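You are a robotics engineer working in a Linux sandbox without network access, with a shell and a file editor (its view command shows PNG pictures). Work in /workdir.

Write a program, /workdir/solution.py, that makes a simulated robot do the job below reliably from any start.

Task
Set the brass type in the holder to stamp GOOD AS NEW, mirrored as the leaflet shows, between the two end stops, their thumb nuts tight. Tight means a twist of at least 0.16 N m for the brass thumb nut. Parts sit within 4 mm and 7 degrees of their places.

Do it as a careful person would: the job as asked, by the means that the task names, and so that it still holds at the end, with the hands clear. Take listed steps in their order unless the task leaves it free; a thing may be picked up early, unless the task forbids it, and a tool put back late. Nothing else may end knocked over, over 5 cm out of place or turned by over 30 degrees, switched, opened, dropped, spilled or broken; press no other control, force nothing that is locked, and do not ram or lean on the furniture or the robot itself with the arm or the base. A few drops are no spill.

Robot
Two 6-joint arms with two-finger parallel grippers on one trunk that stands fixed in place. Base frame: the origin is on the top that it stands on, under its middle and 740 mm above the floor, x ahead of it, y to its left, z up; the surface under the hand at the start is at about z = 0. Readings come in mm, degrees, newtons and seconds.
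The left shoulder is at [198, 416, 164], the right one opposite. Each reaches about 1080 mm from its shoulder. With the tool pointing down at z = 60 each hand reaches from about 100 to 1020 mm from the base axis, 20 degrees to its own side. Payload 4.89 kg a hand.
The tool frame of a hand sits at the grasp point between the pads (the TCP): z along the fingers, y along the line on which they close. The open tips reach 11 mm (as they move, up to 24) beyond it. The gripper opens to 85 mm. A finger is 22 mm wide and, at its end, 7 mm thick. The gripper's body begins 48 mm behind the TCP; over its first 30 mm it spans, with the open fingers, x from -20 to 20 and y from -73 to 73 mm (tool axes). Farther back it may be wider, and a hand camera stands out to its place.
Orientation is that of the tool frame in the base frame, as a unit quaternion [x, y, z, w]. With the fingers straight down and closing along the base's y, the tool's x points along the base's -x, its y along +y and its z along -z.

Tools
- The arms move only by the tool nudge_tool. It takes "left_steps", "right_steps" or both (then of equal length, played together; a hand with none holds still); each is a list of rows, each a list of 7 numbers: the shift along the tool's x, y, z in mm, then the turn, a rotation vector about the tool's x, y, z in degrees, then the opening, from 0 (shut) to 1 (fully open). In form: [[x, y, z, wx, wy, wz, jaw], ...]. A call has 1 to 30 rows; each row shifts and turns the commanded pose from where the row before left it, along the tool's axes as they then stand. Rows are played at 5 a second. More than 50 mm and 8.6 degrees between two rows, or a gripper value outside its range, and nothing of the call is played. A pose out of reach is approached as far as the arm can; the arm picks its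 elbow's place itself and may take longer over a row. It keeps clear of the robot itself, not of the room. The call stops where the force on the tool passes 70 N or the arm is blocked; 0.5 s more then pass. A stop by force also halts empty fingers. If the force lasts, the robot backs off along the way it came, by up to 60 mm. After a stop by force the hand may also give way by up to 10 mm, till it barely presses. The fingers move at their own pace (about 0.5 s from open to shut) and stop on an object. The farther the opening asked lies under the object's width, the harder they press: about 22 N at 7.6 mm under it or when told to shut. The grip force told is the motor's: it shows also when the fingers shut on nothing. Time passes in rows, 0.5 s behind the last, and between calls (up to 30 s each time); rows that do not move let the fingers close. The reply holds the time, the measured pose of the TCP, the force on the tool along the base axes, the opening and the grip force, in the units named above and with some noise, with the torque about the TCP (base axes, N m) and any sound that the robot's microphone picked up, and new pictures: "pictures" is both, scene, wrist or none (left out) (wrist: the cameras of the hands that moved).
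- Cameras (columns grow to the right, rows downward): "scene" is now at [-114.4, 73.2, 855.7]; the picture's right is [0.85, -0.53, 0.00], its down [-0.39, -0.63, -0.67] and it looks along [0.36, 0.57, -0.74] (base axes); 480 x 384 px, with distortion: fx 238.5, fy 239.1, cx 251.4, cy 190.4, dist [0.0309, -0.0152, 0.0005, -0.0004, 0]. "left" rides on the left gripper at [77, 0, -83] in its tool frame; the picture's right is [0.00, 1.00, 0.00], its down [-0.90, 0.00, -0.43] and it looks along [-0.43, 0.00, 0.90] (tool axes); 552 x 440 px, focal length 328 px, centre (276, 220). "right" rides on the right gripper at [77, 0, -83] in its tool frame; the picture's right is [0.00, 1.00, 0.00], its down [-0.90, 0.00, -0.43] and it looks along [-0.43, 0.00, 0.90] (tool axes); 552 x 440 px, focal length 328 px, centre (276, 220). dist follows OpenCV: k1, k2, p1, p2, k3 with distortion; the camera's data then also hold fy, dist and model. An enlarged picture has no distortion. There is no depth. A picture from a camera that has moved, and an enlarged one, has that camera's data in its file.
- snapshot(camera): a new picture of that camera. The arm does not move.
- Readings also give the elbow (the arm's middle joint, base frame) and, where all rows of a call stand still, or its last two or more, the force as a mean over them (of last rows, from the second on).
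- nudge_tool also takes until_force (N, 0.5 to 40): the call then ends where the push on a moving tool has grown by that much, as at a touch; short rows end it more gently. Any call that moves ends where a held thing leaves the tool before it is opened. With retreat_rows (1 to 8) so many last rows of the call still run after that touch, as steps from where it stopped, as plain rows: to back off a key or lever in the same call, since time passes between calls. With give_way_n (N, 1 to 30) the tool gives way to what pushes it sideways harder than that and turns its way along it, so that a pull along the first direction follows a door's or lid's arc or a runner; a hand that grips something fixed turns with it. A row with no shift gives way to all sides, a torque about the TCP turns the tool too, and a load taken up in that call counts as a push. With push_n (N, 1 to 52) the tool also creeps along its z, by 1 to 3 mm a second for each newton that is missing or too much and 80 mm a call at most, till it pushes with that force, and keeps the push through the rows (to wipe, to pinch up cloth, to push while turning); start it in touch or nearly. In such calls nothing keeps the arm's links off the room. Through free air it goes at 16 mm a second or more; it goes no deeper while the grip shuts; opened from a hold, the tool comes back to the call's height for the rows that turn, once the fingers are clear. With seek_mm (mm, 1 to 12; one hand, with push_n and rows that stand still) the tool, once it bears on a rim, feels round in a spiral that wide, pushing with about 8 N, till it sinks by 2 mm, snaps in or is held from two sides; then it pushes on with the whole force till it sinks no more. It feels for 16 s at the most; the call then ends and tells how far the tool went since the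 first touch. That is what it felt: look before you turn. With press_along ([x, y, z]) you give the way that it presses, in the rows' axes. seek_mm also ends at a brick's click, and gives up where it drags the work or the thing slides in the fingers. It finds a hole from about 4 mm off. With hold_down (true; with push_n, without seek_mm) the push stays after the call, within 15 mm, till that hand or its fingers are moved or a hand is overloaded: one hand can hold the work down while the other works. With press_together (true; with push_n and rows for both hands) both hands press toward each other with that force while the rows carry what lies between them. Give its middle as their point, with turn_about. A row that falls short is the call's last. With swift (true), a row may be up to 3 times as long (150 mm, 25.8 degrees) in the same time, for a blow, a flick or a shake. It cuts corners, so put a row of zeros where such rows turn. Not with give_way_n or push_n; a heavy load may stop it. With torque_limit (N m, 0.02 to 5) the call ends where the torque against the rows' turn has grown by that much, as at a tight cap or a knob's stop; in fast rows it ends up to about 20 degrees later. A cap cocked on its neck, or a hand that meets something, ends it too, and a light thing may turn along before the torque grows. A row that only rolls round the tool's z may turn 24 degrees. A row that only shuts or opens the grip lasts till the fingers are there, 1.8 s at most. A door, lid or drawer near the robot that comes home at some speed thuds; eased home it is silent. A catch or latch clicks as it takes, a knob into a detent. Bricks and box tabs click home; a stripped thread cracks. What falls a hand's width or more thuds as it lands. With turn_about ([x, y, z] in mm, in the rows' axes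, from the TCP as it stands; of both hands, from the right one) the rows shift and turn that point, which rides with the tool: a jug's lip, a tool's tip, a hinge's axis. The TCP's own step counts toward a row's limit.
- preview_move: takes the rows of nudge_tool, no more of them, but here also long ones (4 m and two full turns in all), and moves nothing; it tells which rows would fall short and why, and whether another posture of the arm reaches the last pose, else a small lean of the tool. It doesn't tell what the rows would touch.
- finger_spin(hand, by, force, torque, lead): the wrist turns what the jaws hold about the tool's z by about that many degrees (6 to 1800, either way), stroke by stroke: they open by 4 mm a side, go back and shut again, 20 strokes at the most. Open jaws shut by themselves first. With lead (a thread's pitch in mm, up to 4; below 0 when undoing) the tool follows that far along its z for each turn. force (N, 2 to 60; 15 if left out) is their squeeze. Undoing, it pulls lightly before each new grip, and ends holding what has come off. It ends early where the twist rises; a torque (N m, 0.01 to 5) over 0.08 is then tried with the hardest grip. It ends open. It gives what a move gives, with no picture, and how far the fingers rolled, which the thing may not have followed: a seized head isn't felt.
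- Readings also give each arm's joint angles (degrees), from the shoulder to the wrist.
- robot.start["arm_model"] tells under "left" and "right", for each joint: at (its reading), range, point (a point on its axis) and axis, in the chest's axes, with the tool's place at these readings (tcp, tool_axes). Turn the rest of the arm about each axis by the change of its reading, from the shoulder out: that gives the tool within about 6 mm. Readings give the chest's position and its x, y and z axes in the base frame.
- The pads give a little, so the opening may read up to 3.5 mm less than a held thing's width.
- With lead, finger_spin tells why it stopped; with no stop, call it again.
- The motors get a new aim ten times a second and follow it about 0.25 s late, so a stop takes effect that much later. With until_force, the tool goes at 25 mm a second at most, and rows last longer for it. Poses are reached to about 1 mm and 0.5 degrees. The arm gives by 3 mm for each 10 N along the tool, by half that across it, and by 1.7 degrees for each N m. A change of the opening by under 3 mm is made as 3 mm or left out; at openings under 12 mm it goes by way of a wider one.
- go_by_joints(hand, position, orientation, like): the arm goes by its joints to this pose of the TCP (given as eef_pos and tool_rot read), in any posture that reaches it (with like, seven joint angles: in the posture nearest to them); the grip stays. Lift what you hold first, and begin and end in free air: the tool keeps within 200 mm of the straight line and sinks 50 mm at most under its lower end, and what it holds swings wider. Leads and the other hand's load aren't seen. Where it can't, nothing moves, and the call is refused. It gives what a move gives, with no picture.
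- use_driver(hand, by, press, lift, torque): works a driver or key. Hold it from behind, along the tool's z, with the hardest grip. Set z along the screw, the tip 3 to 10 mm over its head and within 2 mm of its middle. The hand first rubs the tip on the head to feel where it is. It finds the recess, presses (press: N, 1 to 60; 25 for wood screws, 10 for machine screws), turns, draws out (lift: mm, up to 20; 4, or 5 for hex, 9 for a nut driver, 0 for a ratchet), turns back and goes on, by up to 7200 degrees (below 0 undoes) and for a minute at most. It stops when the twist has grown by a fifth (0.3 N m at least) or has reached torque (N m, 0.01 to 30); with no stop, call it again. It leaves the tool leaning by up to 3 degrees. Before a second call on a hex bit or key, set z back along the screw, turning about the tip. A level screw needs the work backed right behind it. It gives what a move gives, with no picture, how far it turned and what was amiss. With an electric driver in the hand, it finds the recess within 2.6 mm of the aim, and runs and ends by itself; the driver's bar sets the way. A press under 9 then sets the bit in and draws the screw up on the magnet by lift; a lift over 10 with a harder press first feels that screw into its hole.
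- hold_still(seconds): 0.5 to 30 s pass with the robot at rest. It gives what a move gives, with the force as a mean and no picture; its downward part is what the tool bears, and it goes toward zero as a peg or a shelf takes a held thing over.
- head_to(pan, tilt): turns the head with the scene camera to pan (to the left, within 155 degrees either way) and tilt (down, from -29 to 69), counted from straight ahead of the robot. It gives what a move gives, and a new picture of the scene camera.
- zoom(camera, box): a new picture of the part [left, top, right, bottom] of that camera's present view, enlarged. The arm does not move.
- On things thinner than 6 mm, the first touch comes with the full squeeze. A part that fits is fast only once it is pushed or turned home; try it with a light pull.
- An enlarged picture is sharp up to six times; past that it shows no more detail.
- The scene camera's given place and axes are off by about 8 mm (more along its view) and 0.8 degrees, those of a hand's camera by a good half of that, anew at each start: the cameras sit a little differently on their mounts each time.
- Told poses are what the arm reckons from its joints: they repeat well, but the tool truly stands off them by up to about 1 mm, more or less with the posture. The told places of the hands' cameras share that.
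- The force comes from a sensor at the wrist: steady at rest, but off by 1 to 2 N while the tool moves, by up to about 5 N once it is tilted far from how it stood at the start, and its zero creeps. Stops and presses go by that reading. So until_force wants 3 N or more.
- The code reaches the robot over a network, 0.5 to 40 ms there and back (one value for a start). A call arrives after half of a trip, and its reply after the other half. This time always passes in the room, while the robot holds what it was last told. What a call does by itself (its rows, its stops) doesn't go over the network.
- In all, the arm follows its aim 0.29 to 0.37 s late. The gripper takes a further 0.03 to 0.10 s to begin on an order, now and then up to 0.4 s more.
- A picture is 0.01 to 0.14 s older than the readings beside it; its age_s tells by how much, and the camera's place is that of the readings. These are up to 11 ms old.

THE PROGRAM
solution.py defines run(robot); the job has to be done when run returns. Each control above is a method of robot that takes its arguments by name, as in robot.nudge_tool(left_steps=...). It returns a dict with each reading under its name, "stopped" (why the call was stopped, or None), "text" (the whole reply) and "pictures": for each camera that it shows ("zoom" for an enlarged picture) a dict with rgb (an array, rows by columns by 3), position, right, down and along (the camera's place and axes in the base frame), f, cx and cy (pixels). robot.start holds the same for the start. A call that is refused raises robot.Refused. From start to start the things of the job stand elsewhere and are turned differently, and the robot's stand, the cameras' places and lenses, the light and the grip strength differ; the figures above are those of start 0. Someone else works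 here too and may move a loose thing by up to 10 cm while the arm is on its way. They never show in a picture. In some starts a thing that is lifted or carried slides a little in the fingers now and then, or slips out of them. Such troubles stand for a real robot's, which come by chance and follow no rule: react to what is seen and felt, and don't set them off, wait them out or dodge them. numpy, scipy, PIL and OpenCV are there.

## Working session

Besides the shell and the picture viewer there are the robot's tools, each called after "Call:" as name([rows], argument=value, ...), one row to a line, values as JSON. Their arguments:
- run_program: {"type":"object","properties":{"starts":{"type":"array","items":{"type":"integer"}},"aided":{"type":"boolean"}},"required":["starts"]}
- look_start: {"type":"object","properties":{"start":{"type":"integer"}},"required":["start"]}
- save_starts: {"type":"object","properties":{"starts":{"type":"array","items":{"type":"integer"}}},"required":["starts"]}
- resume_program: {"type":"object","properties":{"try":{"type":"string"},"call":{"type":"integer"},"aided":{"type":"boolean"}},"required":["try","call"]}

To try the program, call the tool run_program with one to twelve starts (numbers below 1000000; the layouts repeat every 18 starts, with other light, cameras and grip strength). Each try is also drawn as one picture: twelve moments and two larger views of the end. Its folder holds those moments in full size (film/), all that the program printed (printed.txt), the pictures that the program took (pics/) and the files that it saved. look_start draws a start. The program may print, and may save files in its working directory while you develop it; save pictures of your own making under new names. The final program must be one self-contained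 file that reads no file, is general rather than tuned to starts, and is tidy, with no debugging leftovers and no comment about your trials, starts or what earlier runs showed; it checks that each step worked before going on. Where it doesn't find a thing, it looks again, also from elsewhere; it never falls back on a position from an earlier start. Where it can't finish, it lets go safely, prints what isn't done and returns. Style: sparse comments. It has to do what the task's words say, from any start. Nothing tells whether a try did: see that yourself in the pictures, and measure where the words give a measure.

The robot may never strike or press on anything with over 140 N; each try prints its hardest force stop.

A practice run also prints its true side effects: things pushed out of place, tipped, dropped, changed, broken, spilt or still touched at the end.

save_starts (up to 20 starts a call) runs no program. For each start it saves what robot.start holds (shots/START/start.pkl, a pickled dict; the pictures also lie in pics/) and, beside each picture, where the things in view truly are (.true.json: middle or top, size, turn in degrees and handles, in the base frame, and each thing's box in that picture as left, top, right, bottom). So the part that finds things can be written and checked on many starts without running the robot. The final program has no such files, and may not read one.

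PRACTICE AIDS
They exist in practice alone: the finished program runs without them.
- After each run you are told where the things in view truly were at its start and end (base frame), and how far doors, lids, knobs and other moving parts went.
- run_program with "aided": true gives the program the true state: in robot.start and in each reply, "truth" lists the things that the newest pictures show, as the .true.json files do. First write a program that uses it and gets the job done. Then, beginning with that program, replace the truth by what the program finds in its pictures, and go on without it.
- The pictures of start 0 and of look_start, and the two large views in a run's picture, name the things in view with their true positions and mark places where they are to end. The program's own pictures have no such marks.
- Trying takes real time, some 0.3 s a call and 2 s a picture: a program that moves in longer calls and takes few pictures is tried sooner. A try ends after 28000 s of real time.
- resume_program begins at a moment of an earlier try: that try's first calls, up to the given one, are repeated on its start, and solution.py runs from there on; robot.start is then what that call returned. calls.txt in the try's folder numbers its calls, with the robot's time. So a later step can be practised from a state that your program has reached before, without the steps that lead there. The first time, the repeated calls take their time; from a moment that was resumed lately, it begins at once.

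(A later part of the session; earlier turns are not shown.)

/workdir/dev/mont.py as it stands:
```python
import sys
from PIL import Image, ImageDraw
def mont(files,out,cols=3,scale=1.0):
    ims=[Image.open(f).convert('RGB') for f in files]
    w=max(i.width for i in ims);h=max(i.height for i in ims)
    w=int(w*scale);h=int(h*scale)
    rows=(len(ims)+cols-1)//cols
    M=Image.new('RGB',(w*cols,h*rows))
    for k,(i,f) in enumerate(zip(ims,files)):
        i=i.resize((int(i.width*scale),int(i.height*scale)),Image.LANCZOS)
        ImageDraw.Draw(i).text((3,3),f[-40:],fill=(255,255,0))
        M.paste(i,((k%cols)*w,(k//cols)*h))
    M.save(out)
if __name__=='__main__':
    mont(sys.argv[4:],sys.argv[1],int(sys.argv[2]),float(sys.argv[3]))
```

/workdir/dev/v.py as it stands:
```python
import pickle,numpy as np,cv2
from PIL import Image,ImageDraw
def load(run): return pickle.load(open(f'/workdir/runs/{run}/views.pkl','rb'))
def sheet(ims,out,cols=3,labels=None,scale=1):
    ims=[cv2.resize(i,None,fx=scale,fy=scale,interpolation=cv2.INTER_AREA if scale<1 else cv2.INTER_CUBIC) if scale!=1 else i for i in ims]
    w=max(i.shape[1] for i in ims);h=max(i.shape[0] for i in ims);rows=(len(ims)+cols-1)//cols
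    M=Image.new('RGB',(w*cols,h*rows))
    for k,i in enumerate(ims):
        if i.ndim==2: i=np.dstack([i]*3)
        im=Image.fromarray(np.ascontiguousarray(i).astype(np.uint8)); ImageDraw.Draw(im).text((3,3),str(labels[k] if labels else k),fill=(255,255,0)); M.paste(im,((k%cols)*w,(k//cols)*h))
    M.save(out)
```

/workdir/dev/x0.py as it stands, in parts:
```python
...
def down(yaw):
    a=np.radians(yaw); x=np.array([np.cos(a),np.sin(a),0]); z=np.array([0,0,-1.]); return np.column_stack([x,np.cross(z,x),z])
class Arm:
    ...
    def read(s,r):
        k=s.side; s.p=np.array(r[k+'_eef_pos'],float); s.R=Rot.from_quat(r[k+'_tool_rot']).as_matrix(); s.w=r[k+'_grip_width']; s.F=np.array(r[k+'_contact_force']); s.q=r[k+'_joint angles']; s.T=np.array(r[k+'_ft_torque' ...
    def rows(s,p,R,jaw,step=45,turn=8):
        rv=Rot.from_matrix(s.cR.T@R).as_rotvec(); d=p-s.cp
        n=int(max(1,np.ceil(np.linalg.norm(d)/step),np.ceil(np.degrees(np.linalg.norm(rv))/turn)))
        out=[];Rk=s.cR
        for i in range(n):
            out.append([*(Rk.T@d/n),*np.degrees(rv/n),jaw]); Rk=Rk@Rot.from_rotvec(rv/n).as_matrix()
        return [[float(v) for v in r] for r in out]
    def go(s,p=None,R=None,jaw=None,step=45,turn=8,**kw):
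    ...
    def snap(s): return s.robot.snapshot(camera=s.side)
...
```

View /workdir/dev/m1.png

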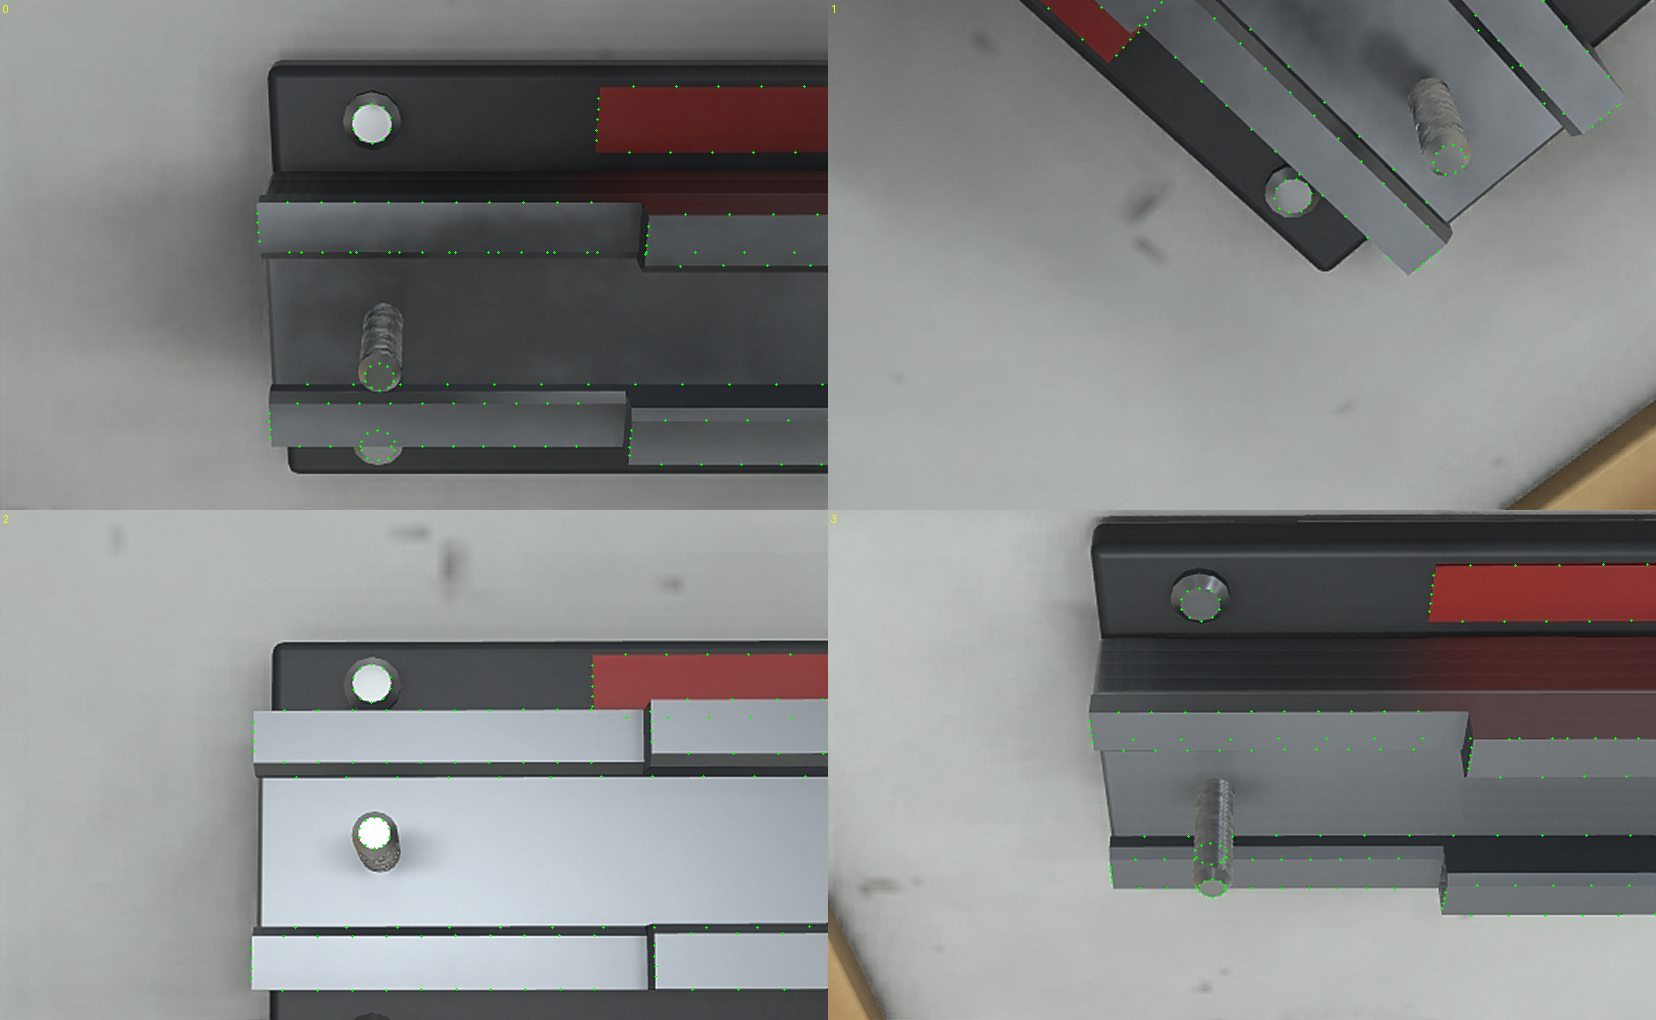

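```bash
cd /workdir; cat dev/x0.py > solution.py; cat >> solution.py <<'E'
def run(robot):
    L=Arm(robot,'left'); R=Arm(robot,'right')
    def sync(A): A.cp=A.p.copy(); A.cR=A.R.copy()
    def prev(A,pts,jaw=.35):
        sync(A); p,Rk=A.cp.copy(),A.cR.copy(); rows=[]
        for q,Rq in pts:
            rows.append([float(v) for v in [*(Rk.T@(np.array(q)-p)),*np.degrees(Rot.from_matrix(Rk.T@Rq).as_rotvec()),jaw]]); p=np.array(q,float);Rk=Rq
        return robot.preview_move(**{A.side+'_steps':rows})['text'][:200]
    def gj(A,p,Rk,like=None):
        try:
            kw={} if like is None else dict(like=like)
            r=robot.go_by_joints(hand=A.side,position=[float(v) for v in p],orientation=Rot.from_matrix(Rk).as_quat().tolist(),**kw); A.read(r); sync(A); print('gj',A.p,A.q,r['stopped'],r['t'])
        except robot.Refused as e: print('refused',e)
    L.go([330,700,350],jaw=0.35)
    for i in range(3):
        r=robot.hold_still(seconds=.5); L.read(r); print(L.p,r['left_tool_rot'])
    for i in range(3):
        r=robot.nudge_tool(left_steps=[[0.3,0,0,0,0,0,.35]]); L.read(r); print('small',L.p,r['left_tool_rot'],r['t'])
    r=robot.nudge_tool(left_steps=[[0,40,0,0,0,0,.35]]*2); L.read(r); print('fast',L.p)
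    r=robot.nudge_tool(left_steps=[[0,-40,0,0,0,0,.35]]*2+[[0,0,0,0,0,0,.35]]*2); L.read(r); print('back',L.p)
    r=robot.hold_still(seconds=.5); L.read(r); print(L.p)
    sync(L); L.go([290,600,300],jaw=1); L.snap(); sync(L)
    L.go([330,600,130],jaw=.35)
    gj(L,[330,600,130],down(180),like=[-4,0,0,130,-50,-90,170])
    for yaw in (90,180,270,0):
        for z in (35,55,70,100):
            print('Lflip',yaw,z,prev(L,[([330,500,z],down(yaw)),([60,420,z],down(yaw))]))
    gj(L,[330,600,130],down(180),like=[-50,-20,0,130,110,90,-50])
    L.go([330,600,350]); L.go([100,800,400]); L.go([-150,750,400]); L.go([-270,610,400])
    robot.snapshot(camera='scene')
    for yaw in (90,180,270):
        for tgt in ([250,800],[60,420],[200,500]):
            print('R',yaw,tgt,prev(R,[([300,200,55],down(yaw)),(tgt+[55],down(yaw))]))
E
```

```text
(no output)
```

Call:
run_program(starts=[14])

```text
start 14: the program ran to its end; ended at 33 s after 45 calls; force stops 0; side effects: none; picture: runs/007_start14/film.png
truly, at the start (base frame, mm): letter g type middle [176.0, 841.0, 20.0], turned -82.0 degrees; letter o type middle [215.0, 316.0, 20.0], turned -94.0 degrees; letter o type middle [222.0, 902.0, 20.0], turned -82.0 degrees; letter d type middle [273.0, 366.0, 20.0], turned -94.0 degrees; blank type space middle [176.0, 687.0, 10.0], turned 67.0 degrees; letter a type middle [115.0, 887.0, 20.0], turned -82.0 degrees; letter s type middle [323.0, 308.0, 20.0], turned -94.0 degrees; blank type space middle [345.0, 686.0, 10.0], turned 121.0 degrees; letter n type middle [122.0, 834.0, 20.0], turned -82.0 degrees; letter e type middle [281.0, 325.0, 20.0], turned -51.0 degrees; letter w type middle [168.0, 895.0, 20.0], turned -82.0 degrees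; black end stop middle [398.0, 728.0, 6.0], turned 113.0 degrees; brass thumb nut middle [391.0, 570.0, 6.0], turned -113.0 degrees; brass thumb nut middle [330.0, 600.0, 6.0], turned -52.0 degrees; letter i type middle [229.0, 849.0, 20.0], turned -82.0 degrees; type board middle [199.0, 872.0, 6.0], turned -82.0 degrees
truly, at the end (base frame, mm): letter g type middle [176.0, 841.0, 20.0], turned -82.0 degrees; letter o type middle [215.0, 316.0, 20.0], turned -94.0 degrees; letter o type middle [222.0, 902.0, 20.0], turned -82.0 degrees; letter d type middle [273.0, 366.0, 20.0], turned -94.0 degrees; blank type space middle [176.0, 687.0, 10.0], turned 67.0 degrees; letter a type middle [115.0, 887.0, 20.0], turned -82.0 degrees; letter s type middle [323.0, 308.0, 20.0], turned -94.0 degrees; blank type space middle [345.0, 686.0, 10.0], turned 121.0 degrees; letter n type middle [122.0, 834.0, 20.0], turned -82.0 degrees; letter e type middle [281.0, 325.0, 20.0], turned -51.0 degrees; letter w type middle [168.0, 895.0, 20.0], turned -82.0 degrees; black end stop middle [354.0, 495.0, 6.0], turned -32.0 degrees; black end stop middle [398.0, 728.0, 6.0], turned 113.0 degrees; brass thumb nut middle [391.0, 570.0, 6.0], turned -113.0 degrees; brass thumb nut middle [330.0, 600.0, 6.0], turned -52.0 degrees; leaflet middle [583.0, -40.0, 133.0], turned -90.0 degrees
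: joint 6 at its end (1 is at the shoulder); short by 76.0 mm and 129.0 degrees; no clear posture reaches the last pose from here)
gj [329.9 600.4 129.9] [-58.1, -20.2, 0.0, 139.3, 119.1, 90.1, -58.1] None 24.6
left go [330. 600. 350.] -> [329.5 599.6 349.5] rot err [-0.11 -0.11 -0.  ] w 29.5 F [-0.1 -0.4 -0.7] q [-58.1, -27.2, 0.0, 110.0, 82.8, 90.1, -58.0] stop None t 26.3 real 1.2
left go [100. 800. 400.] -> [ 98.8 799.1 399.6] rot err [ 0.   -0.11  0.  ] w 29.5 F [-0.6  0.4 -0.6] q [-104.7, -17.6, 0.0, 96.9, 79.3, 90.0, -104.7] stop None t 28.5 real 0.9
left go [-150.  750.  400.] -> [-149.9  750.4  399.1] rot err [0. 0. 0.] w 29.5 F [-0.2 -0.7  0.2] q [-142.5, -16.2, 0.0, 96.1, 80.0, 90.0, -142.4] stop None t 31.2 real 1.0
left go [-270.  610.  400.] -> [-265.7  614.9  399. ] rot err [-0.23 -0.23 -0.  ] w 29.5 F [ 0.2 -0.3 -0.2] q [-169.9, -17.9, 0.0, 97.2, 79.3, 89.8, -169.9] stop None t 32.9 real 1.0
R 90 [250, 800] right hand would fall short: row 2 (row 2: the arm is stretched; short by 334.0 mm and 0.0 degrees; no clear posture reaches the last pose from here)
R 90 [60, 420] right hand would fall short: row 2 (row 2: the arm would meet the robot's body; short by 145.0 mm and 0.0 degrees; no clear posture reaches the last pose from here)
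R 90 [200, 500] right hand would fall short: row 2 (row 2: the arm would meet the robot's body; short by 69.0 mm and 0.0 degrees; no clear posture reaches the last pose from here)
R 180 [250, 800] right hand would fall short: row 2 (row 2: the arm is stretched; short by 334.0 mm and 0.0 degrees; no clear posture reaches the last pose from here)
R 180 [60, 420] right hand would fall short: row 2 (row 2: the arm would meet the other arm; short by 134.0 mm and 0.0 degrees; no clear posture reaches the last pose from here)
R 180 [200, 500] right hand would fall short: row 2 (row 2: the arm would meet the other arm; short by 114.0 mm and 0.0 degrees; no clear posture reaches the last pose from here)
R 270 [250, 800] right hand would fall short: row 2 (row 2: the arm is stretched; short by 334.0 mm and 0.0 degrees; no clear posture reaches the last pose from here)
R 270 [60, 420] right hand would fall short: row 2 (row 2: the arm would meet the robot's body; short by 145.0 mm and 0.0 degrees; no clear posture reaches the last pose from here)
R 270 [200, 500] right hand would fall short: row 2 (row 2: the arm would meet the robot's body; short by 69.0 mm and 0.0 degrees; no clear posture reaches the last pose from here)
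```

```bash
cd /workdir; cut -c1-190 runs/007_start14/printed.txt | head -30;  python3 dev/mont.py dev/m1.png 2 1.0 $(ls runs/007_start14/pics/*.png | grep -v 000_)
```

```text
left go [330. 700. 350.] -> [329.6 699.4 350.4] rot err [0. 0. 0.] w 30.5 F [ 0.   0.2 -0.6] q [-66.2, -17.4, 0.0, 104.1, 86.7, 90.1, -66.2] stop None t 1.9 real 0.8
[329.3 700.4 350.4] [0.0, 1.0, -0.001, 0.001]
[329.3 700.4 350.4] [0.0, 1.0, -0.001, 0.001]
[329.3 700.4 350.4] [0.0, 1.0, -0.001, 0.001]
small [329.3 700.4 350.4] [0.0, 1.0, -0.001, 0.001] 5.9
small [329.3 700.4 350.4] [0.0, 1.0, -0.001, 0.001] 6.7
small [329.3 700.4 350.4] [0.0, 1.0, -0.001, 0.001] 7.6
fast [328.9 780.7 350.3]
back [329.  700.3 349.9]
[329.  700.5 349.9]
left go [290. 600. 300.] -> [289.7 599.5 299.9] rot err [0. 0. 0.] w 85.2 F [-0.8  0.4  0.9] q [-65.5, -33.2, 0.0, 119.9, 86.7, 89.9, -65.5] stop None t 12.4 real 0.5
left go [330. 600. 130.] -> [329.7 599.9 130.7] rot err [ 0.11  0.11 -0.  ] w 29.5 F [-0.8  0.1 -0.7] q [-58.1, -20.3, 0.0, 139.2, 118.8, 89.9, -58.1] stop None t 13.9 real 0.7
gj [329.8 599.9 129.4] [-58.2, 8.8, 0.0, 114.0, -57.1, -89.9, 121.9] None 18.9
Lflip 90 35 left hand would fall short: row 2 (row 2: the arm would meet the robot's body; short by 192.0 mm and 0.0 degrees; no clear posture reaches the last pose from here)
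Lflip 90 55 left hand would fall short: row 2 (row 2: the arm would meet the robot's body; short by 192.0 mm and 0.0 degrees; no clear posture reaches the last pose from here)
Lflip 90 70 left hand would fall short: row 2 (row 2: the arm would meet the robot's body; short by 194.0 mm and 0.0 degrees; no clear posture reaches the last pose from here)
Lflip 90 100 left hand would fall short: row 2 (row 2: the arm would meet the robot's body; short by 191.0 mm and 0.0 degrees; no clear posture reaches the last pose from here)
Lflip 180 35 left hand would fall short: row 2 (row 2: the arm would meet the robot's body; short by 188.0 mm and 0.0 degrees; no clear posture reaches the last pose from here)
Lflip 180 55 left hand would fall short: row 2 (row 2: the arm would meet the robot's body; short by 195.0 mm and 0.0 degrees; no clear posture reaches the last pose from here)
Lflip 180 70 left hand would fall short: row 2 (row 2: the arm would meet the robot's body; short by 197.0 mm and 0.0 degrees; no clear posture reaches the last pose from here)
Lflip 180 100 left hand would fall short: row 2 (row 2: the arm would meet the robot's body; short by 198.0 mm and 0.0 degrees; no clear posture reaches the last pose from here)
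Lflip 270 35 left hand would fall short: row 1, 2 (row 1: joint 6 at its end (1 is at the shoulder); short by 65.0 mm and 42.0 degrees; no clear posture reaches the last pose from here)
Lflip 270 55 left hand would fall short: row 1, 2 (row 1: joint 6 at its end (1 is at the shoulder); short by 59.0 mm and 42.0 degrees; no clear posture reaches the last pose from here)
Lflip 270 70 left hand would fall short: row 1, 2 (row 1: joint 6 at its end (1 is at the shoulder); short by 55.0 mm and 42.0 degrees; no clear posture reaches the last pose from here)
Lflip 270 100 left hand would fall short: row 1, 2 (row 1: joint 6 at its end (1 is at the shoulder); short by 50.0 mm and 42.0 degrees; no clear posture reaches the last pose from here)
Lflip 0 35 left hand would fall short: row 1, 2 (row 1: joint 6 at its end (1 is at the shoulder); short by 99.0 mm and 129.0 degrees; no clear posture reaches the last pose from here)
Lflip 0 55 left hand would fall short: row 1, 2 (row 1: joint 6 at its end (1 is at the shoulder); short by 90.0 mm and 129.0 degrees; no clear posture reaches the last pose from here)
Lflip 0 70 left hand would fall short: row 1, 2 (row 1: joint 6 at its end (1 is at the shoulder); short by 84.0 mm and 129.0 degrees; no clear posture reaches the last pose from here)
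Lflip 0 100 left hand would fall short: row 1, 2 (row 1: joint 6 at its end (1 is at the shoulder); short by 76.0 mm and 129.0 degrees; no clear posture reaches the last pose from here)
gj [329.9 600.4 129.9] [-58.1, -20.2, 0.0, 139.3, 119.1, 90.1, -58.1] None 24.6
```

View /workdir/dev/m1.png

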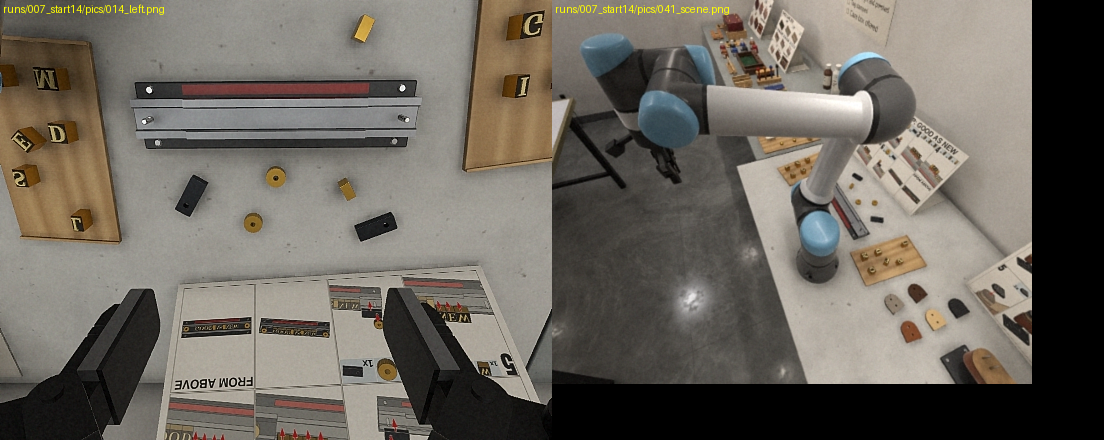

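```bash
cd /workdir/dev
mkdir -p src; cat > src/a_base.py <<'E'
"""Sets mirrored brass type in the holder, between two end stops held by thumb nuts."""
import base64
import itertools
import zlib
from functools import cached_property

import cv2
import numpy as np
from scipy import ndimage
from scipy.spatial.transform import Rotation

UP = np.array([0.0, 0.0, 1.0])


def vec(*values):
    return np.array(values, float)


def norm(v):
    return float(np.linalg.norm(v))


def wrap(angle, period=360):
    return (angle + period / 2) % period - period / 2


def turn(rotvec):
    return cv2.Rodrigues(np.radians(np.asarray(rotvec, float)))[0]


def rz(angle):
    return turn([0, 0, angle])


def heading(v):
    return float(np.degrees(np.arctan2(v[1], v[0])))


def angle_between(a, b):
    return float(np.degrees(np.arccos(np.clip(np.dot(a, b) / norm(a) / norm(b), -1, 1))))


class Pose:
    def __init__(self, p=(0, 0, 0), R=None):
        self.p = np.array(p, float)
        self.R = np.eye(3) if R is None else np.array(R, float)

    def __call__(self, points):
        return np.asarray(points, float) @ self.R.T + self.p

    def __mul__(self, other):
        return Pose(self(other.p), self.R @ other.R)

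    def inv(self):
        return Pose(-self.R.T @ self.p, self.R.T)

    def shifted(self, by):
        return Pose(self.p + by, self.R)

    def at_height(self, z):
        return Pose([self.p[0], self.p[1], z], self.R)

    @property
    def yaw(self):
        return heading(self.R[:, 1]) - 90


def tool_axes(yaw, tilt=0.0):
    """Fingers down, camera side towards yaw; a positive tilt lifts the camera side."""
    return rz(yaw) @ np.diag([1.0, -1.0, -1.0]) @ turn([0, tilt, 0])


def yaw_tilt(R):
    yaw = heading(R[:, 1]) + 90
    level = tool_axes(yaw).T @ R
    return yaw, float(np.degrees(np.arctan2(level[0, 2], level[2, 2])))


class Failed(Exception):
    """A step did not work."""
E
cat > src/b_view.py <<'E'


# ---------------------------------------------------------------- pictures

WIDTH, HEIGHT = 552, 440
MOUNT = Pose([77, 0, -83], np.column_stack([[0, 1, 0], [-0.9028, 0, -0.4301], [-0.4301, 0, 0.9028]]))
MOUNT_SIGMA = vec(4, 4, 6, 0.4, 0.4, 0.4)


def small_move(x):
    return Pose(x[:3], turn(x[3:6]))


class View:
    """A picture of a hand camera, with the arm's correction for that camera's mount."""

    def __init__(self, picture, arm):
        self.arm, self.opening = arm, arm.width
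        self.raw = picture["rgb"]
        axes = np.column_stack([picture[k] for k in ("right", "down", "along")])
        self.told = Pose(picture["position"], Rotation.from_matrix(axes).as_matrix())
        self.tool = self.told * MOUNT.inv()
        self.f = picture["f"]
        self.centre = vec(picture["cx"], picture["cy"]) - 0.5

    def camera(self, error=None):
        return self.told * small_move(self.arm.mount_error if error is None else error)

    def project(self, points, error=None):
        q = self.camera(error).inv()(points)
        return self.centre + self.f * q[..., :2] / np.maximum(q[..., 2:], 1.0)

    def on_plane(self, uv, z):
        cam = self.camera()
        xy = (np.asarray(uv, float) - self.centre) / self.f
        rays = np.concatenate([xy, np.ones_like(xy[..., :1])], -1) @ cam.R.T
        return cam.p + rays * (z - cam.p[2]) / np.minimum(rays[..., 2:], -1e-3)

    def scale(self, point):
        return self.f / max(self.camera().inv()(point)[2], 1.0)

    def shows(self, points, margin=3):
        uv = self.project(points)
        inside = (uv >= margin).all(-1) & (uv < vec(WIDTH, HEIGHT) - margin).all(-1)
        return inside & (sample(self.gripper, uv) < 0.5)

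    def rectify(self, image, pose, half, step):
        """The image laid on the x-y plane of pose; rows run along x, columns along y."""
        n = np.round(np.broadcast_to(half, 2) / step).astype(int)
        cam = self.camera().inv() * pose
        K = np.array([[self.f, 0, self.centre[0]], [0, self.f, self.centre[1]], [0, 0, 1]])
        H = K @ np.column_stack([cam.R[:, 1] * step, cam.R[:, 0] * step, cam([*(-n * step), 0])])
        return cv2.warpPerspective(image, H, (2 * n[1] + 1, 2 * n[0] + 1),
                                   flags=cv2.INTER_LINEAR | cv2.WARP_INVERSE_MAP)

    @property
    def rgb(self):
        return cv2.GaussianBlur(self.raw.astype(np.float32), (0, 0), 0.7) * self.arm.white

    @cached_property
    def light(self):
        return np.log(self.rgb.mean(2) + 12)

    @cached_property
    def red(self):
        r, g, b = cv2.split(self.rgb)
        return (r - np.maximum(g, b)) / (r + 25)

    @cached_property
    def yellow(self):
        r, g, b = cv2.split(self.rgb)
        return (np.minimum(r, 1.45 * g) - b) / (r + 15)

    @cached_property
    def gripper(self):
        mask = np.zeros((HEIGHT, WIDTH), np.uint8)
        for box in gripper_boxes(self.opening)[:8]:
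            corners = box.corners(1.0)
            corners[:, 2] = np.maximum(corners[:, 2], -62)
            cv2.fillConvexPoly(mask, outline(self.project(self.tool(corners))), 1)
        return mask


def outline(uv):
    return cv2.convexHull(np.round(np.clip(uv, -9000, 9000)).astype(np.int32))


def sample(image, uv):
    uv = np.asarray(uv, float)
    flat = uv.reshape(-1, 2)
    values = ndimage.map_coordinates(image, [flat[:, 1], flat[:, 0]], np.float32, order=1, mode="nearest")
    return values.reshape(uv.shape[:-1])


def blobs(mask, least):
    count, labels, stats, _ = cv2.connectedComponentsWithStats(mask.astype(np.uint8))
    for i in range(1, count):
        if stats[i, cv2.CC_STAT_AREA] >= least:
            x, y, w, h = stats[i, :4]
            yield np.argwhere(labels[y:y + h, x:x + w] == i)[:, ::-1] + vec(x, y)


class Box:
    def __init__(self, pose, size):
        self.pose, self.half = pose, np.array(size, float) / 2

    @classmethod
    def between(cls, low, high, frame=Pose()):
        low, high = np.array(low, float), np.array(high, float)
        return cls(frame * Pose((low + high) / 2), abs(high - low))

    def corners(self, grow=0.0):
        return self.pose(np.array(list(itertools.product((-1, 1), repeat=3))) * (self.half + grow))

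    def distance(self, points):
        d = abs(self.pose.inv()(points)) - self.half
        return np.linalg.norm(np.maximum(d, 0), axis=-1) + np.minimum(d.max(-1), 0)

    def hides(self, points, eye):
        inv = self.pose.inv()
        start = inv(points)
        ray = inv(eye) - start
        ray = np.where(abs(ray) < 1e-9, 1e-9, ray)
        a, b = (-self.half - start) / ray, (self.half - start) / ray
        return np.maximum(np.minimum(a, b).max(-1), 0) < np.minimum(np.maximum(a, b).min(-1), 1)

    def skin(self, step):
        grid = [np.linspace(-h, h, int(2 * h / step) + 2) for h in self.half]
        points = np.stack(np.meshgrid(*grid), -1).reshape(-1, 3)
        return self.pose(points[(abs(points) >= self.half - 1e-6).any(1)])


def tip_reach(opening):
    """How far the finger tips stand beyond the TCP."""
    return float(np.sqrt(57.15 ** 2 - (opening / 2 - 5) ** 2) - 32.6)


def gripper_boxes(opening):
    y, z = opening / 2, tip_reach(opening)
    boxes = []
    for s in (-1, 1):
        boxes += [Box.between([-11, s * y, z - 38], [11, s * (y + 7), z]),
                  Box.between([-8, s * (y + 7), z - 38], [8, s * (y + 13), z - 8]),
                  Box.between([-18, s * y, z - 62], [18, s * (y + 24), z - 40]),
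                  Box.between([-20, 0, -78], [20, s * (y + 32), -48])]
    return boxes + [Box.between([-42, -45, -190], [42, 45, -78]), Box.between([40, -22, -125], [100, 22, -72])]


class Edges:
    """Points on a model's edges. Seen from outside, the channel is higher on the left where sign is 1."""

    def __init__(self):
        self.points, self.tangents = np.zeros((0, 3)), np.zeros((0, 3))
        self.signs, self.channels = np.zeros(0), np.zeros(0, "U8")

    def add(self, points, tangents, channel, sign):
        self.points = np.vstack([self.points, points])
        self.tangents = np.vstack([self.tangents, np.broadcast_to(tangents, points.shape)])
        self.signs = np.append(self.signs, [sign] * len(points))
        self.channels = np.append(self.channels, [channel] * len(points))
        return self

    def line(self, a, b, count, channel="light", sign=0, trim=1.0):
        a, b = np.array(a, float), np.array(b, float)
        along = (b - a) / norm(b - a)
        return self.add(np.linspace(a + trim * along, b - trim * along, count), along, channel, sign)

    def circle(self, centre, radius, count, channel="light", sign=0):
        a = np.arange(count) * 2 * np.pi / count
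        ring = np.column_stack([np.cos(a), np.sin(a), 0 * a])
        return self.add(np.array(centre) + radius * ring, np.cross(UP, ring), channel, sign)

    def where(self, keep):
        out = Edges()
        for name, value in vars(self).items():
            setattr(out, name, value[keep])
        return out


def find_edges(view, edges, pose, error, reach):
    """The image edge nearest to each model point: which were found, where, and their normals."""
    points = pose(edges.points)
    uv = view.project(points, error)
    along = view.project(pose(edges.points + 0.1 * edges.tangents), error) - uv
    along /= np.linalg.norm(along, axis=1, keepdims=True) + 1e-9
    normal = np.column_stack([along[:, 1], -along[:, 0]])
    scale = view.scale(points.mean(0))
    span = int(max(reach * scale, 1.5) * 2) + 2
    s = np.arange(-span, span + 1) / 2
    across = uv[:, None, None] + s[:, None, None] * normal[:, None, None] + vec(-2, 0, 2)[:, None] * along[:, None, None]
    profile = np.zeros(across.shape[:2])
    for channel in set(edges.channels):
        rows = edges.channels == channel
        profile[rows] = sample(getattr(view, channel), across[rows]).mean(2)
    slope = profile[:, 4:] - profile[:, :-4]
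    slope = np.where(edges.signs[:, None] == 0, abs(slope), slope * edges.signs[:, None])
    best = (slope * (1 - 0.5 * (s[2:-2] / s[-1]) ** 2)).argmax(1)
    inner = np.clip(best, 1, slope.shape[1] - 2)
    a, b, c = (slope[np.arange(len(uv)), inner + k] for k in (-1, 0, 1))
    offset = s[inner + 2] + 0.25 * np.clip((a - c) / np.minimum(a - 2 * b + c, -1e-6), -2, 2)
    found = (best == inner) & (b > 0.04) & (uv > 4).all(1) & (uv < vec(WIDTH, HEIGHT) - 4).all(1)
    return found, uv + offset[:, None] * normal, normal, scale


def fit_edges(sights, x0, sigma, reaches):
    """Fits x so that the edges lie on those in the pictures. A sight is (view, edges, place), where
    place(x) gives the model's pose and the mount's error. Returns x and the share of edges that match."""
    x0, sigma = np.array(x0, float), np.array(sigma, float)
    x = x0.copy()
    sights = [s for s in sights if len(s[1].points)]
    if not sights:
        return x, 0.0
    for reach in reaches:
        hits = [find_edges(view, edges, *place(x), reach) for view, edges, place in sights]

        def misses(x):
            out = []
            for (view, edges, place), (found, uv, normal, scale) in zip(sights, hits):
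                pose, error = place(x)
                miss = (view.project(pose(edges.points[found]), error) - uv[found]) * normal[found]
                out.append(miss.sum(1) / scale)
            return np.concatenate(out)

        r = misses(x)
        J = np.column_stack([(misses(x + 0.01 * e) - r) / 0.01 for e in np.eye(len(x))])
        step = np.zeros(len(x))
        for width in (reach, reach / 2, reach / 3, reach / 4, reach / 4):
            w = 1 / (1 + ((r + J @ step) / width) ** 2) ** 2 / 0.3 ** 2
            step = -np.linalg.solve((J.T * w) @ J + np.diag(sigma ** -2), (J.T * w) @ r + (x - x0) * sigma ** -2)
        x += step
    return x, float((abs(misses(x)) < 0.35).sum() / sum(len(s[1].points) for s in sights))
E
cat > src/c_arm.py <<'E'


# ---------------------------------------------------------------- arms

CARRY_Z, HIGH_Z = 105, 370
FOCAL = 327.5


class Arm:
    def __init__(self, robot, side):
        self.robot, self.side = robot, side
        self.outward = 1 if side == "left" else -1
        model = robot.start["arm_model"][side]
        chest = Pose(robot.start["chest position"], np.array(robot.start["chest axes"]).T)
        used = [i for i, (low, high) in enumerate(model["range"]) if high > low]
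        self.used = used
        self.q_model = np.array(model["at"])[used]
        self.limits = np.array(model["range"])[used]
        self.axes = np.array(model["axis"])[used] @ chest.R.T
        self.pivots = chest(model["point"])[used]
        self.base = self.pivots[0, :2]
        self.read(robot.start)
        self.tool_model = self.pose
        self.jaw = min(self.width / 85, 1.0)
        self.mount_error = np.zeros(6)
        self.white = np.ones(3, np.float32)
        self.calibrated = self.parked = False
        self.holder_seen = {}

    def read(self, reply):
        side = self.side
        self.pose = Pose(reply[side + "_eef_pos"], Rotation.from_quat(reply[side + "_tool_rot"]).as_matrix())
        self.force = np.array(reply[side + "_contact_force"], float)
        self.torque = np.array(reply[side + "_ft_torque"], float)
        self.width = float(reply[side + "_grip_width"])
        self.q = np.array(reply[side + "_joint angles"], float)[self.used]
        self.reply = reply
        return reply

    @property
    def flipped(self):
        return bool(self.q[4] < 0)

    def forward(self, q):
        pose, axes, pivots = Pose(), [], []
        for axis, pivot, angle in zip(self.axes, self.pivots, q - self.q_model):
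            axes.append(pose.R @ axis)
            pivots.append(pose(pivot))
            R = turn(axis * angle)
            pose = pose * Pose(pivot - R @ pivot, R)
        return pose * self.tool_model, np.array(axes), np.array(pivots)

    def bearing(self, p):
        """The direction of the arm's plane when the upright tool is over p."""
        d = p[:2] - self.base
        return heading(d) + self.outward * np.degrees(np.arcsin(min(134 / norm(d), 0.95)))

    def joints(self, goal, flipped=False):
        """The joint angles for goal, or None when it is out of the arm's range."""
        q = vec(-self.outward * self.bearing(goal.p), 10, 110, -60 if flipped else 120, -90 if flipped else 90, 0)
        q[5] = wrap(self.outward * (yaw_tilt(goal.R)[0] - 180) + q[0] + 180 * flipped)
        for _ in range(25):
            pose, axes, pivots = self.forward(q)
            miss = np.r_[goal.p - pose.p, 200 * cv2.Rodrigues(goal.R @ pose.R.T)[0].ravel()]
            if norm(miss) < 0.5:
                q[5] = wrap(q[5])
                inside = (q > self.limits[:, 0] + 3).all() and (q < self.limits[:, 1] - 3).all()
                return q if inside and q[2] > 14 and (q[4] < 0) == flipped else None
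            J = np.vstack([np.cross(axes, pose.p - pivots).T, 200 * axes.T])
            step = np.degrees(np.linalg.solve(J.T @ J + 25 * np.eye(6), J.T @ miss))
            q = q + step * min(1, 25 / abs(step).max())
        return None

    def rows(self, poses, jaw, start=None):
        last, rows = start or self.pose, []
        for pose in poses:
            step = last.inv() * pose
            rows.append([*step.p.tolist(), *np.degrees(cv2.Rodrigues(step.R)[0].ravel()).tolist(), float(jaw)])
            last = pose
        return rows

    def play(self, poses, settle=2, **options):
        """Moves through the poses, one to a row. Returns why it stopped, or None."""
        poses = list(poses) + [poses[-1]] * settle
        while poses:
            rows = self.rows(divided(self.pose, poses[0], 49, 8.5)[:-1] + poses, self.jaw)
            poses = poses[30 - (len(rows) - len(poses)):]
            stopped = self.read(self.robot.nudge_tool(**{self.side + "_steps": rows[:30]}, **options))["stopped"]
            if stopped:
                return stopped
        return None

    def move(self, goal, step=40, settle=2, **options):
        return self.play(divided(self.pose, goal, step, 8), settle, **options)

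    def set_opening(self, opening):
        self.jaw = float(np.clip(opening / 85, 0, 1))
        self.play([self.pose], settle=3)

    def rest(self, seconds=0.5):
        self.read(self.robot.hold_still(seconds=seconds))

    def route(self, start, goal, roll, detour=0):
        """Poses from start to goal that keep round the bases and the mast and unwind the wrist."""
        a, b = start.p, goal.p
        s = np.linspace(0, 1, 60)[:, None]
        for bulge in range(0, 200, 20):
            line = a + (b - a) * s + np.sin(np.pi * s) * vec(bulge + detour, 0, 0)
            if all(np.linalg.norm(line[:, :2] - c, axis=1).min() > min(r, norm(a[:2] - c), norm(b[:2] - c)) - 1
                   for c, r in ((self.base, 260), (vec(0, 0), 210), (self.base * [1, -1], 220))):
                break
        (yaw0, tilt0), (yaw1, tilt1) = yaw_tilt(start.R), yaw_tilt(goal.R)
        twist = wrap(yaw1 - self.bearing(b) - yaw0 + self.bearing(a))
        twist += 360 * round((self.outward * roll - twist) / 360)
        poses = [Pose(p, tool_axes(yaw0 - self.bearing(a) + self.bearing(p) + twist * k, tilt0 + (tilt1 - tilt0) * k))
                 for p, k in zip(line, s[:, 0])]
        return thinned(poses)

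    def path(self, goal, level=CARRY_Z, detour=0, start=None):
        """Up to the level, across and down to goal. None when goal is out of range."""
        q0 = self.q if start is None else self.joints(start, self.flipped)
        q1 = self.joints(goal, self.flipped)
        if q0 is None or q1 is None:
            return None
        start = start or self.pose
        a, b = start.at_height(max(start.p[2], level)), goal.at_height(max(goal.p[2], level))
        poses = divided(start, a, 40, 8) if a.p[2] > start.p[2] + 1 else []
        poses += self.route(a, b, q1[5] - q0[5], detour)
        return poses + (divided(b, goal, 40, 8) if b.p[2] > goal.p[2] + 1 else [])

    def allows(self, poses, opening=None):
        """Asks the robot whether it can go through these poses."""
        keep = np.unique(np.linspace(0, len(poses) - 1, 30).round().astype(int))
        rows = self.rows([poses[i] for i in keep], self.jaw if opening is None else opening / 85)
        try:
            return "fall short" not in self.robot.preview_move(**{self.side + "_steps": rows})["text"]
        except self.robot.Refused:
            return False

    def find_path(self, goal, then=(), level=CARRY_Z):
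        for detour in (0, 70):
            poses = self.path(goal, level, detour)
            if poses is None or self.allows(poses + list(then)):
                return poses
        return None

    def travel(self, goal, level=CARRY_Z):
        poses = self.find_path(goal, level=level)
        if poses is None:
            raise Failed(f"the {self.side} arm finds no way to {goal.p.round()}")
        self.follow(poses)

    def follow(self, poses):
        stopped = self.play(poses)
        if not stopped and 1.5 < norm(self.pose.p - poses[-1].p) < 25:
            stopped = self.move(poses[-1])
        if stopped or norm(self.pose.p - poses[-1].p) > 4:
            raise Failed(f"the {self.side} arm fell short of {poses[-1].p.round()}: {stopped}")

    def snap(self):
        return View(self.robot.snapshot(camera=self.side)["pictures"][self.side], self)

    def zoom(self, uv, times):
        half = vec(WIDTH, HEIGHT) / times / 2
        centre = np.clip(uv, half, vec(WIDTH, HEIGHT) - half)
        box = [int(round(v)) for v in (*(centre - half), *(centre + half))]
        return View(self.robot.zoom(camera=self.side, box=box)["pictures"]["zoom"], self)

    def zoom_on(self, point, span):
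        """An enlarged picture about span millimetres high, round the point."""
        q = (self.pose * MOUNT * small_move(self.mount_error)).inv()(point)
        uv = vec(WIDTH, HEIGHT) / 2 + FOCAL * q[:2] / max(q[2], 1)
        return self.zoom(uv, float(np.clip(HEIGHT * q[2] / FOCAL / span, 1.02, 5)))


def divided(start, goal, step, turn_step):
    rotvec = np.degrees(cv2.Rodrigues(start.R.T @ goal.R)[0].ravel())
    n = int(max(1, np.ceil(norm(goal.p - start.p) / step), np.ceil(norm(rotvec) / turn_step)))
    return [Pose(start.p + (goal.p - start.p) * k / n, start.R @ turn(rotvec * k / n)) for k in range(1, n + 1)]


def thinned(poses):
    """As few of the poses as the limits of a row allow."""
    kept = [poses[0]]
    for pose, following in zip(poses[1:], poses[2:]):
        step = kept[-1].inv() * following
        if norm(step.p) > 47 or np.degrees(norm(cv2.Rodrigues(step.R)[0])) > 8.3:
            kept += divided(kept[-1], pose, 47, 8.3)
    return kept[1:] + divided(kept[-1], poses[-1], 47, 8.3)


def looking_at(point, yaw, distance, tilt=0.0, slant=15.0):
    """The tool's pose that has the point at that distance from the camera, slant degrees off the tool's z."""
    ray = vec(-np.sin(np.radians(slant)), 0, np.cos(np.radians(slant)))
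    R = tool_axes(yaw, tilt)
    return Pose(point - R @ (MOUNT.p + distance * ray), R)
E
cat > src/d_holder.py <<'E'


# ---------------------------------------------------------------- the holder
# Its frame stands on the bench: x across the channel, away from the red strip; y along it, to the left.

FLOOR_Z, LOW_RAIL_Z, HIGH_RAIL_Z, STUD_Z, STRIP_Z = 22.0, 26.0, 32.0, 43.0, 8.45
STUD_Y, LINE_END, HOLDER_END = 133.3, 95.3, 151.4


def strip_edges():
    corners = [[-33.1, -100, STRIP_Z], [-23, -100, STRIP_Z], [-23, 100, STRIP_Z], [-33.1, 100, STRIP_Z]]
    edges = Edges()
    for i, count in enumerate((8, 30, 8, 30)):
        edges.line(corners[i], corners[(i + 1) % 4], count, "red", 1)
    return edges


def holder_edges():
    edges = strip_edges()
    for s in (-1, 1):
        for x in (12.45, 20.1):
            edges.line([s * x, -LINE_END, HIGH_RAIL_Z], [s * x, LINE_END, HIGH_RAIL_Z], 30)
        for t in (-1, 1):
            edges.circle([s * 28, t * 135, 10.8], 3, 12, sign=1)
            for x in (12.45, 20.1):
                edges.line([s * x, t * (LINE_END + 4), LOW_RAIL_Z], [s * x, t * HOLDER_END, LOW_RAIL_Z], 10)
            for y, z in ((LINE_END, HIGH_RAIL_Z), (HOLDER_END, LOW_RAIL_Z)):
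                edges.line([s * 12.45, t * y, z], [s * 20.1, t * y, z], 4)
    return edges


def holder_boxes(holder):
    boxes = [Box.between([-36, -HOLDER_END, 0], [36, HOLDER_END, 8], holder),
             Box.between([-20, -HOLDER_END, 0], [20, HOLDER_END, FLOOR_Z], holder)]
    for s in (-1, 1):
        boxes += [Box.between([s * 12.5, -HOLDER_END, 0], [s * 20, HOLDER_END, LOW_RAIL_Z - 0.1], holder),
                  Box.between([s * 12.5, -LINE_END, 0], [s * 20, LINE_END, HIGH_RAIL_Z - 0.1], holder),
                  Box.between([-3, s * STUD_Y - 3, 0], [3, s * STUD_Y + 3, STUD_Z], holder)]
    return boxes


def in_sight(view, edges, pose, boxes=()):
    points, eye = pose(edges.points), view.camera().p
    seen = view.shows(points, 6)
    nearer = points + 0.4 * (eye - points) / np.linalg.norm(eye - points, axis=1, keepdims=True)
    for box in boxes:
        seen &= ~box.hides(nearer, eye)
    return edges.where(seen)


def adjusted(pose, x):
    """The pose shifted by x[:3] along its own axes and turned by x[3] about its z."""
    return pose * Pose(x[:3], rz(x[3]))


def spot_holder(view):
    """The holder's pose from its red strip, or None."""
    found = []
    for uv in blobs(view.red > 0.38, 120):
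        points = view.on_plane(uv, STRIP_Z)[:, :2]
        centre = points.mean(0)
        along = np.linalg.svd(points - centre, full_matrices=False)[2][0]
        length, width = (points - centre) @ along, (points - centre) @ vec(along[1], -along[0])
        if not (180 < np.ptp(length) < 222 and 5 < np.ptp(width) < 30):
            continue
        centre += along * (length.max() + length.min()) / 2
        for side, shift in itertools.product((0, 180), (24, 28, 32)):
            pose = Pose([*centre, 0], rz(heading(along) - 90 + side)) * Pose([shift, 0, 0])
            for edges, reaches in ((strip_edges(), (8, 5, 3)), (holder_edges(), (1.5, 1.2))):
                sight = (view, in_sight(view, edges, pose, holder_boxes(pose)), lambda x: (adjusted(pose, x), None))
                x, share = fit_edges([sight], np.zeros(4), [9, 9, 6, 3], reaches)
                pose = adjusted(pose, x)
            if len(sight[1].points) > 150:
                found.append((share, pose))
    share, pose = max(found, key=lambda f: f[0], default=(0, None))
    return pose if share > 0.45 else None
E
cat > dbg.py <<'E'


import pickle, time
VIEWS=[]
def keep(view,tag,**kw):
    VIEWS.append(dict(rgb=view.raw,position=view.told.p,right=view.told.R[:,0],down=view.told.R[:,1],along=view.told.R[:,2],f=view.f,cx=view.centre[0]+.5,cy=view.centre[1]+.5,side=view.arm.side,w=view.opening,tag=tag,mount=view.arm.mount_error.copy(),white=view.arm.white.copy(),**kw)); return view
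def dump(): pickle.dump(VIEWS,open('views.pkl','wb'))
E
cat > lib.py <<'E'
import glob,pickle,json
exec(''.join(open(f).read() for f in sorted(glob.glob('/workdir/dev/src/*.py'))))
from v import sheet
class FakeArm:
    def __init__(s,side='left'): s.side=side; s.mount_error=np.zeros(6); s.white=np.ones(3,np.float32); s.width=85
def views(run,use=False):
    V=pickle.load(open(glob.glob(f'/workdir/runs/{run}*/views.pkl')[0],'rb')); A={k:FakeArm(k) for k in('left','right')}; out=[]
    for v in V:
        if 'rgb' not in v: continue
        a=A[v['side']]; a.width=v['w']; w=View(v,a); w.d=v; w.tag=v['tag']; out.append(w)
        if use: a.mount_error=v['mount']; a.white=v['white']
    return out,A
def draw(view,P,im=None,col=(0,255,0),k=1):
    im=cv2.resize(view.raw,None,fx=k,fy=k,interpolation=cv2.INTER_CUBIC) if im is None else im
    for u in (view.project(P)+.5)*k:
        if abs(u).max()<5000: cv2.circle(im,(int(u[0]),int(u[1])),1 if k>1 else 0,col,-1)
    return im
E
cat > x1.py <<'E'
def run(robot):
    arms=[Arm(robot,s) for s in ('left','right')]; L,R=arms
    truth={}
    for A in arms: A.move(A.pose.at_height(HIGH_Z))
    R.travel(Pose([420,-330,400],tool_axes(180)),HIGH_Z)
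    L.travel(Pose([300,120,330],tool_axes(180)))
    H=spot_holder(keep(L.snap(),'find')); print('holder',H.p,H.yaw)
    for A in arms:
        if A is R: L.travel(Pose([300,700,400],tool_axes(180)),HIGH_Z)
        for yaw,t,d in ((180,0,300),(90,0,260),(135,30,260),(225,-15,260),(270,0,260),(315,0,260),(180,30,240),(270,30,200),(90,30,200)):
            try: A.travel(looking_at(H([0,0,20]),yaw,d,t))
            except Failed as e: print(e); continue
            A.rest(); keep(A.snap(),'cal')
        for s in (-1,1):
            A.travel(looking_at(H([0,s*110,20]),180,180)); A.rest(); keep(A.zoom_on(H([0,s*110,20]),110),'cal')
        A.travel(Pose(H([-70,0,110]),tool_axes(0))); A.rest()
        keep(A.snap(),'fing'); keep(A.zoom([110,345],2.4),'fing'); keep(A.zoom([442,345],2.4),'fing')
        A.set_opening(30); keep(A.zoom([276,330],2),'fing30')
        A.set_opening(0); keep(A.zoom([276,330],2),'fing0')
        A.set_opening(20); A.travel(Pose(H([-70,0,0])*[1,1,0]+[0,0,32],tool_axes(270)))
        st=A.move(A.pose.at_height(18),step=.6,until_force=4); print(A.side,'touch',st,A.pose.p,A.force,A.width)
        A.rest(); print(A.pose.p,A.force); keep(A.snap(),'touch',F=A.force)
        for k in range(3): A.move(A.pose.shifted([0,0,.7])); print(A.pose.p,A.force)
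        A.move(A.pose.at_height(110)); A.set_opening(85)
        if A is R: print(A.reply['text'][-400:])
        T=[t for t in robot.snapshot(camera='scene')['truth'] if 'letter' in t['name']]
        A.travel(Pose([330,A.outward*250+80,280],tool_axes(180))); T+=[t for t in robot.snapshot(camera=A.side)['truth'] if 'letter' in t['name']]
        T={tuple(t['centre']):t for t in T if (t['centre'][1]>100)==(A is L)}
        for t in T.values():
            P=np.array([*t['centre'][:2],31.])
            for yaw in (180,270,90):
                try: A.travel(looking_at(P,yaw,150,slant=5))
                except Failed as e: print(e); continue
                A.rest(); keep(A.zoom_on(P,45),'letter',t=t); break
        if A is R:
            A.travel(Pose(H([20,-290,130]),tool_axes(180))); A.rest(); keep(A.snap(),'board')
    dump()
E
cat src/*.py dbg.py x1.py > ../solution.py; python3 - <<'E'
from lib import *
V,A=views('006'); 
import time
for i in (36,37,38,39):
    t=time.time(); H=spot_holder(V[i]); print(None if H is None else (H.p.round(1),round(H.yaw,2)),time.time()-t)
class Rb: start=pickle.load(open('../shots/5/start.pkl','rb'))
for s in ('left','right'):
    a=Arm(Rb,s); print(a.q,a.joints(a.pose),a.bearing(a.pose.p))
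    for yaw in (90,270): print(a.joints(Pose([320,-30,90],tool_axes(yaw))))
    print(a.joints(Pose([330,600*a.outward,130],tool_axes(180)),True)); print(len(a.path(Pose([300,100,100],tool_axes(20)))))
E
```

```text
None 0.019141435623168945
None 0.011905431747436523
None 0.010428428649902344
None 0.00887608528137207
[-0.1 -9.4 99.6 90.1 90.  -0.1] [-5.00348612e-02 -9.44018890e+00  9.95605408e+01  9.01205797e+01
  8.99899570e+01 -8.00360535e-02] -0.01194142755035088
[ 45.03464704  13.20958022 115.62799606 128.83369735  89.99158145
 -44.9953518 ]
[ 45.07610683  13.12823138 115.7378767  128.87031792  89.9996906
 135.0461057 ]
[-58.12672039   8.86289636 113.85082864 -57.29415838 -90.00210412
 121.84331104]
24
[ 5.9  4.2 90.7 94.9 90.   5.8] [ 5.84998271  4.23940996 90.65074354 94.88044519 90.01997758  5.8399822 ] 5.840100364317138
[ 39.69047906   6.79037079 123.54957619 130.34671506  89.98030711
 129.68046687]
[ 39.70960887   6.80662125 123.53210213 130.34997805  90.02871347
 -50.30039001]
[-58.05708422   8.83841038 113.81512589 -57.33571299 -90.01707093
 121.93288951]
31
```

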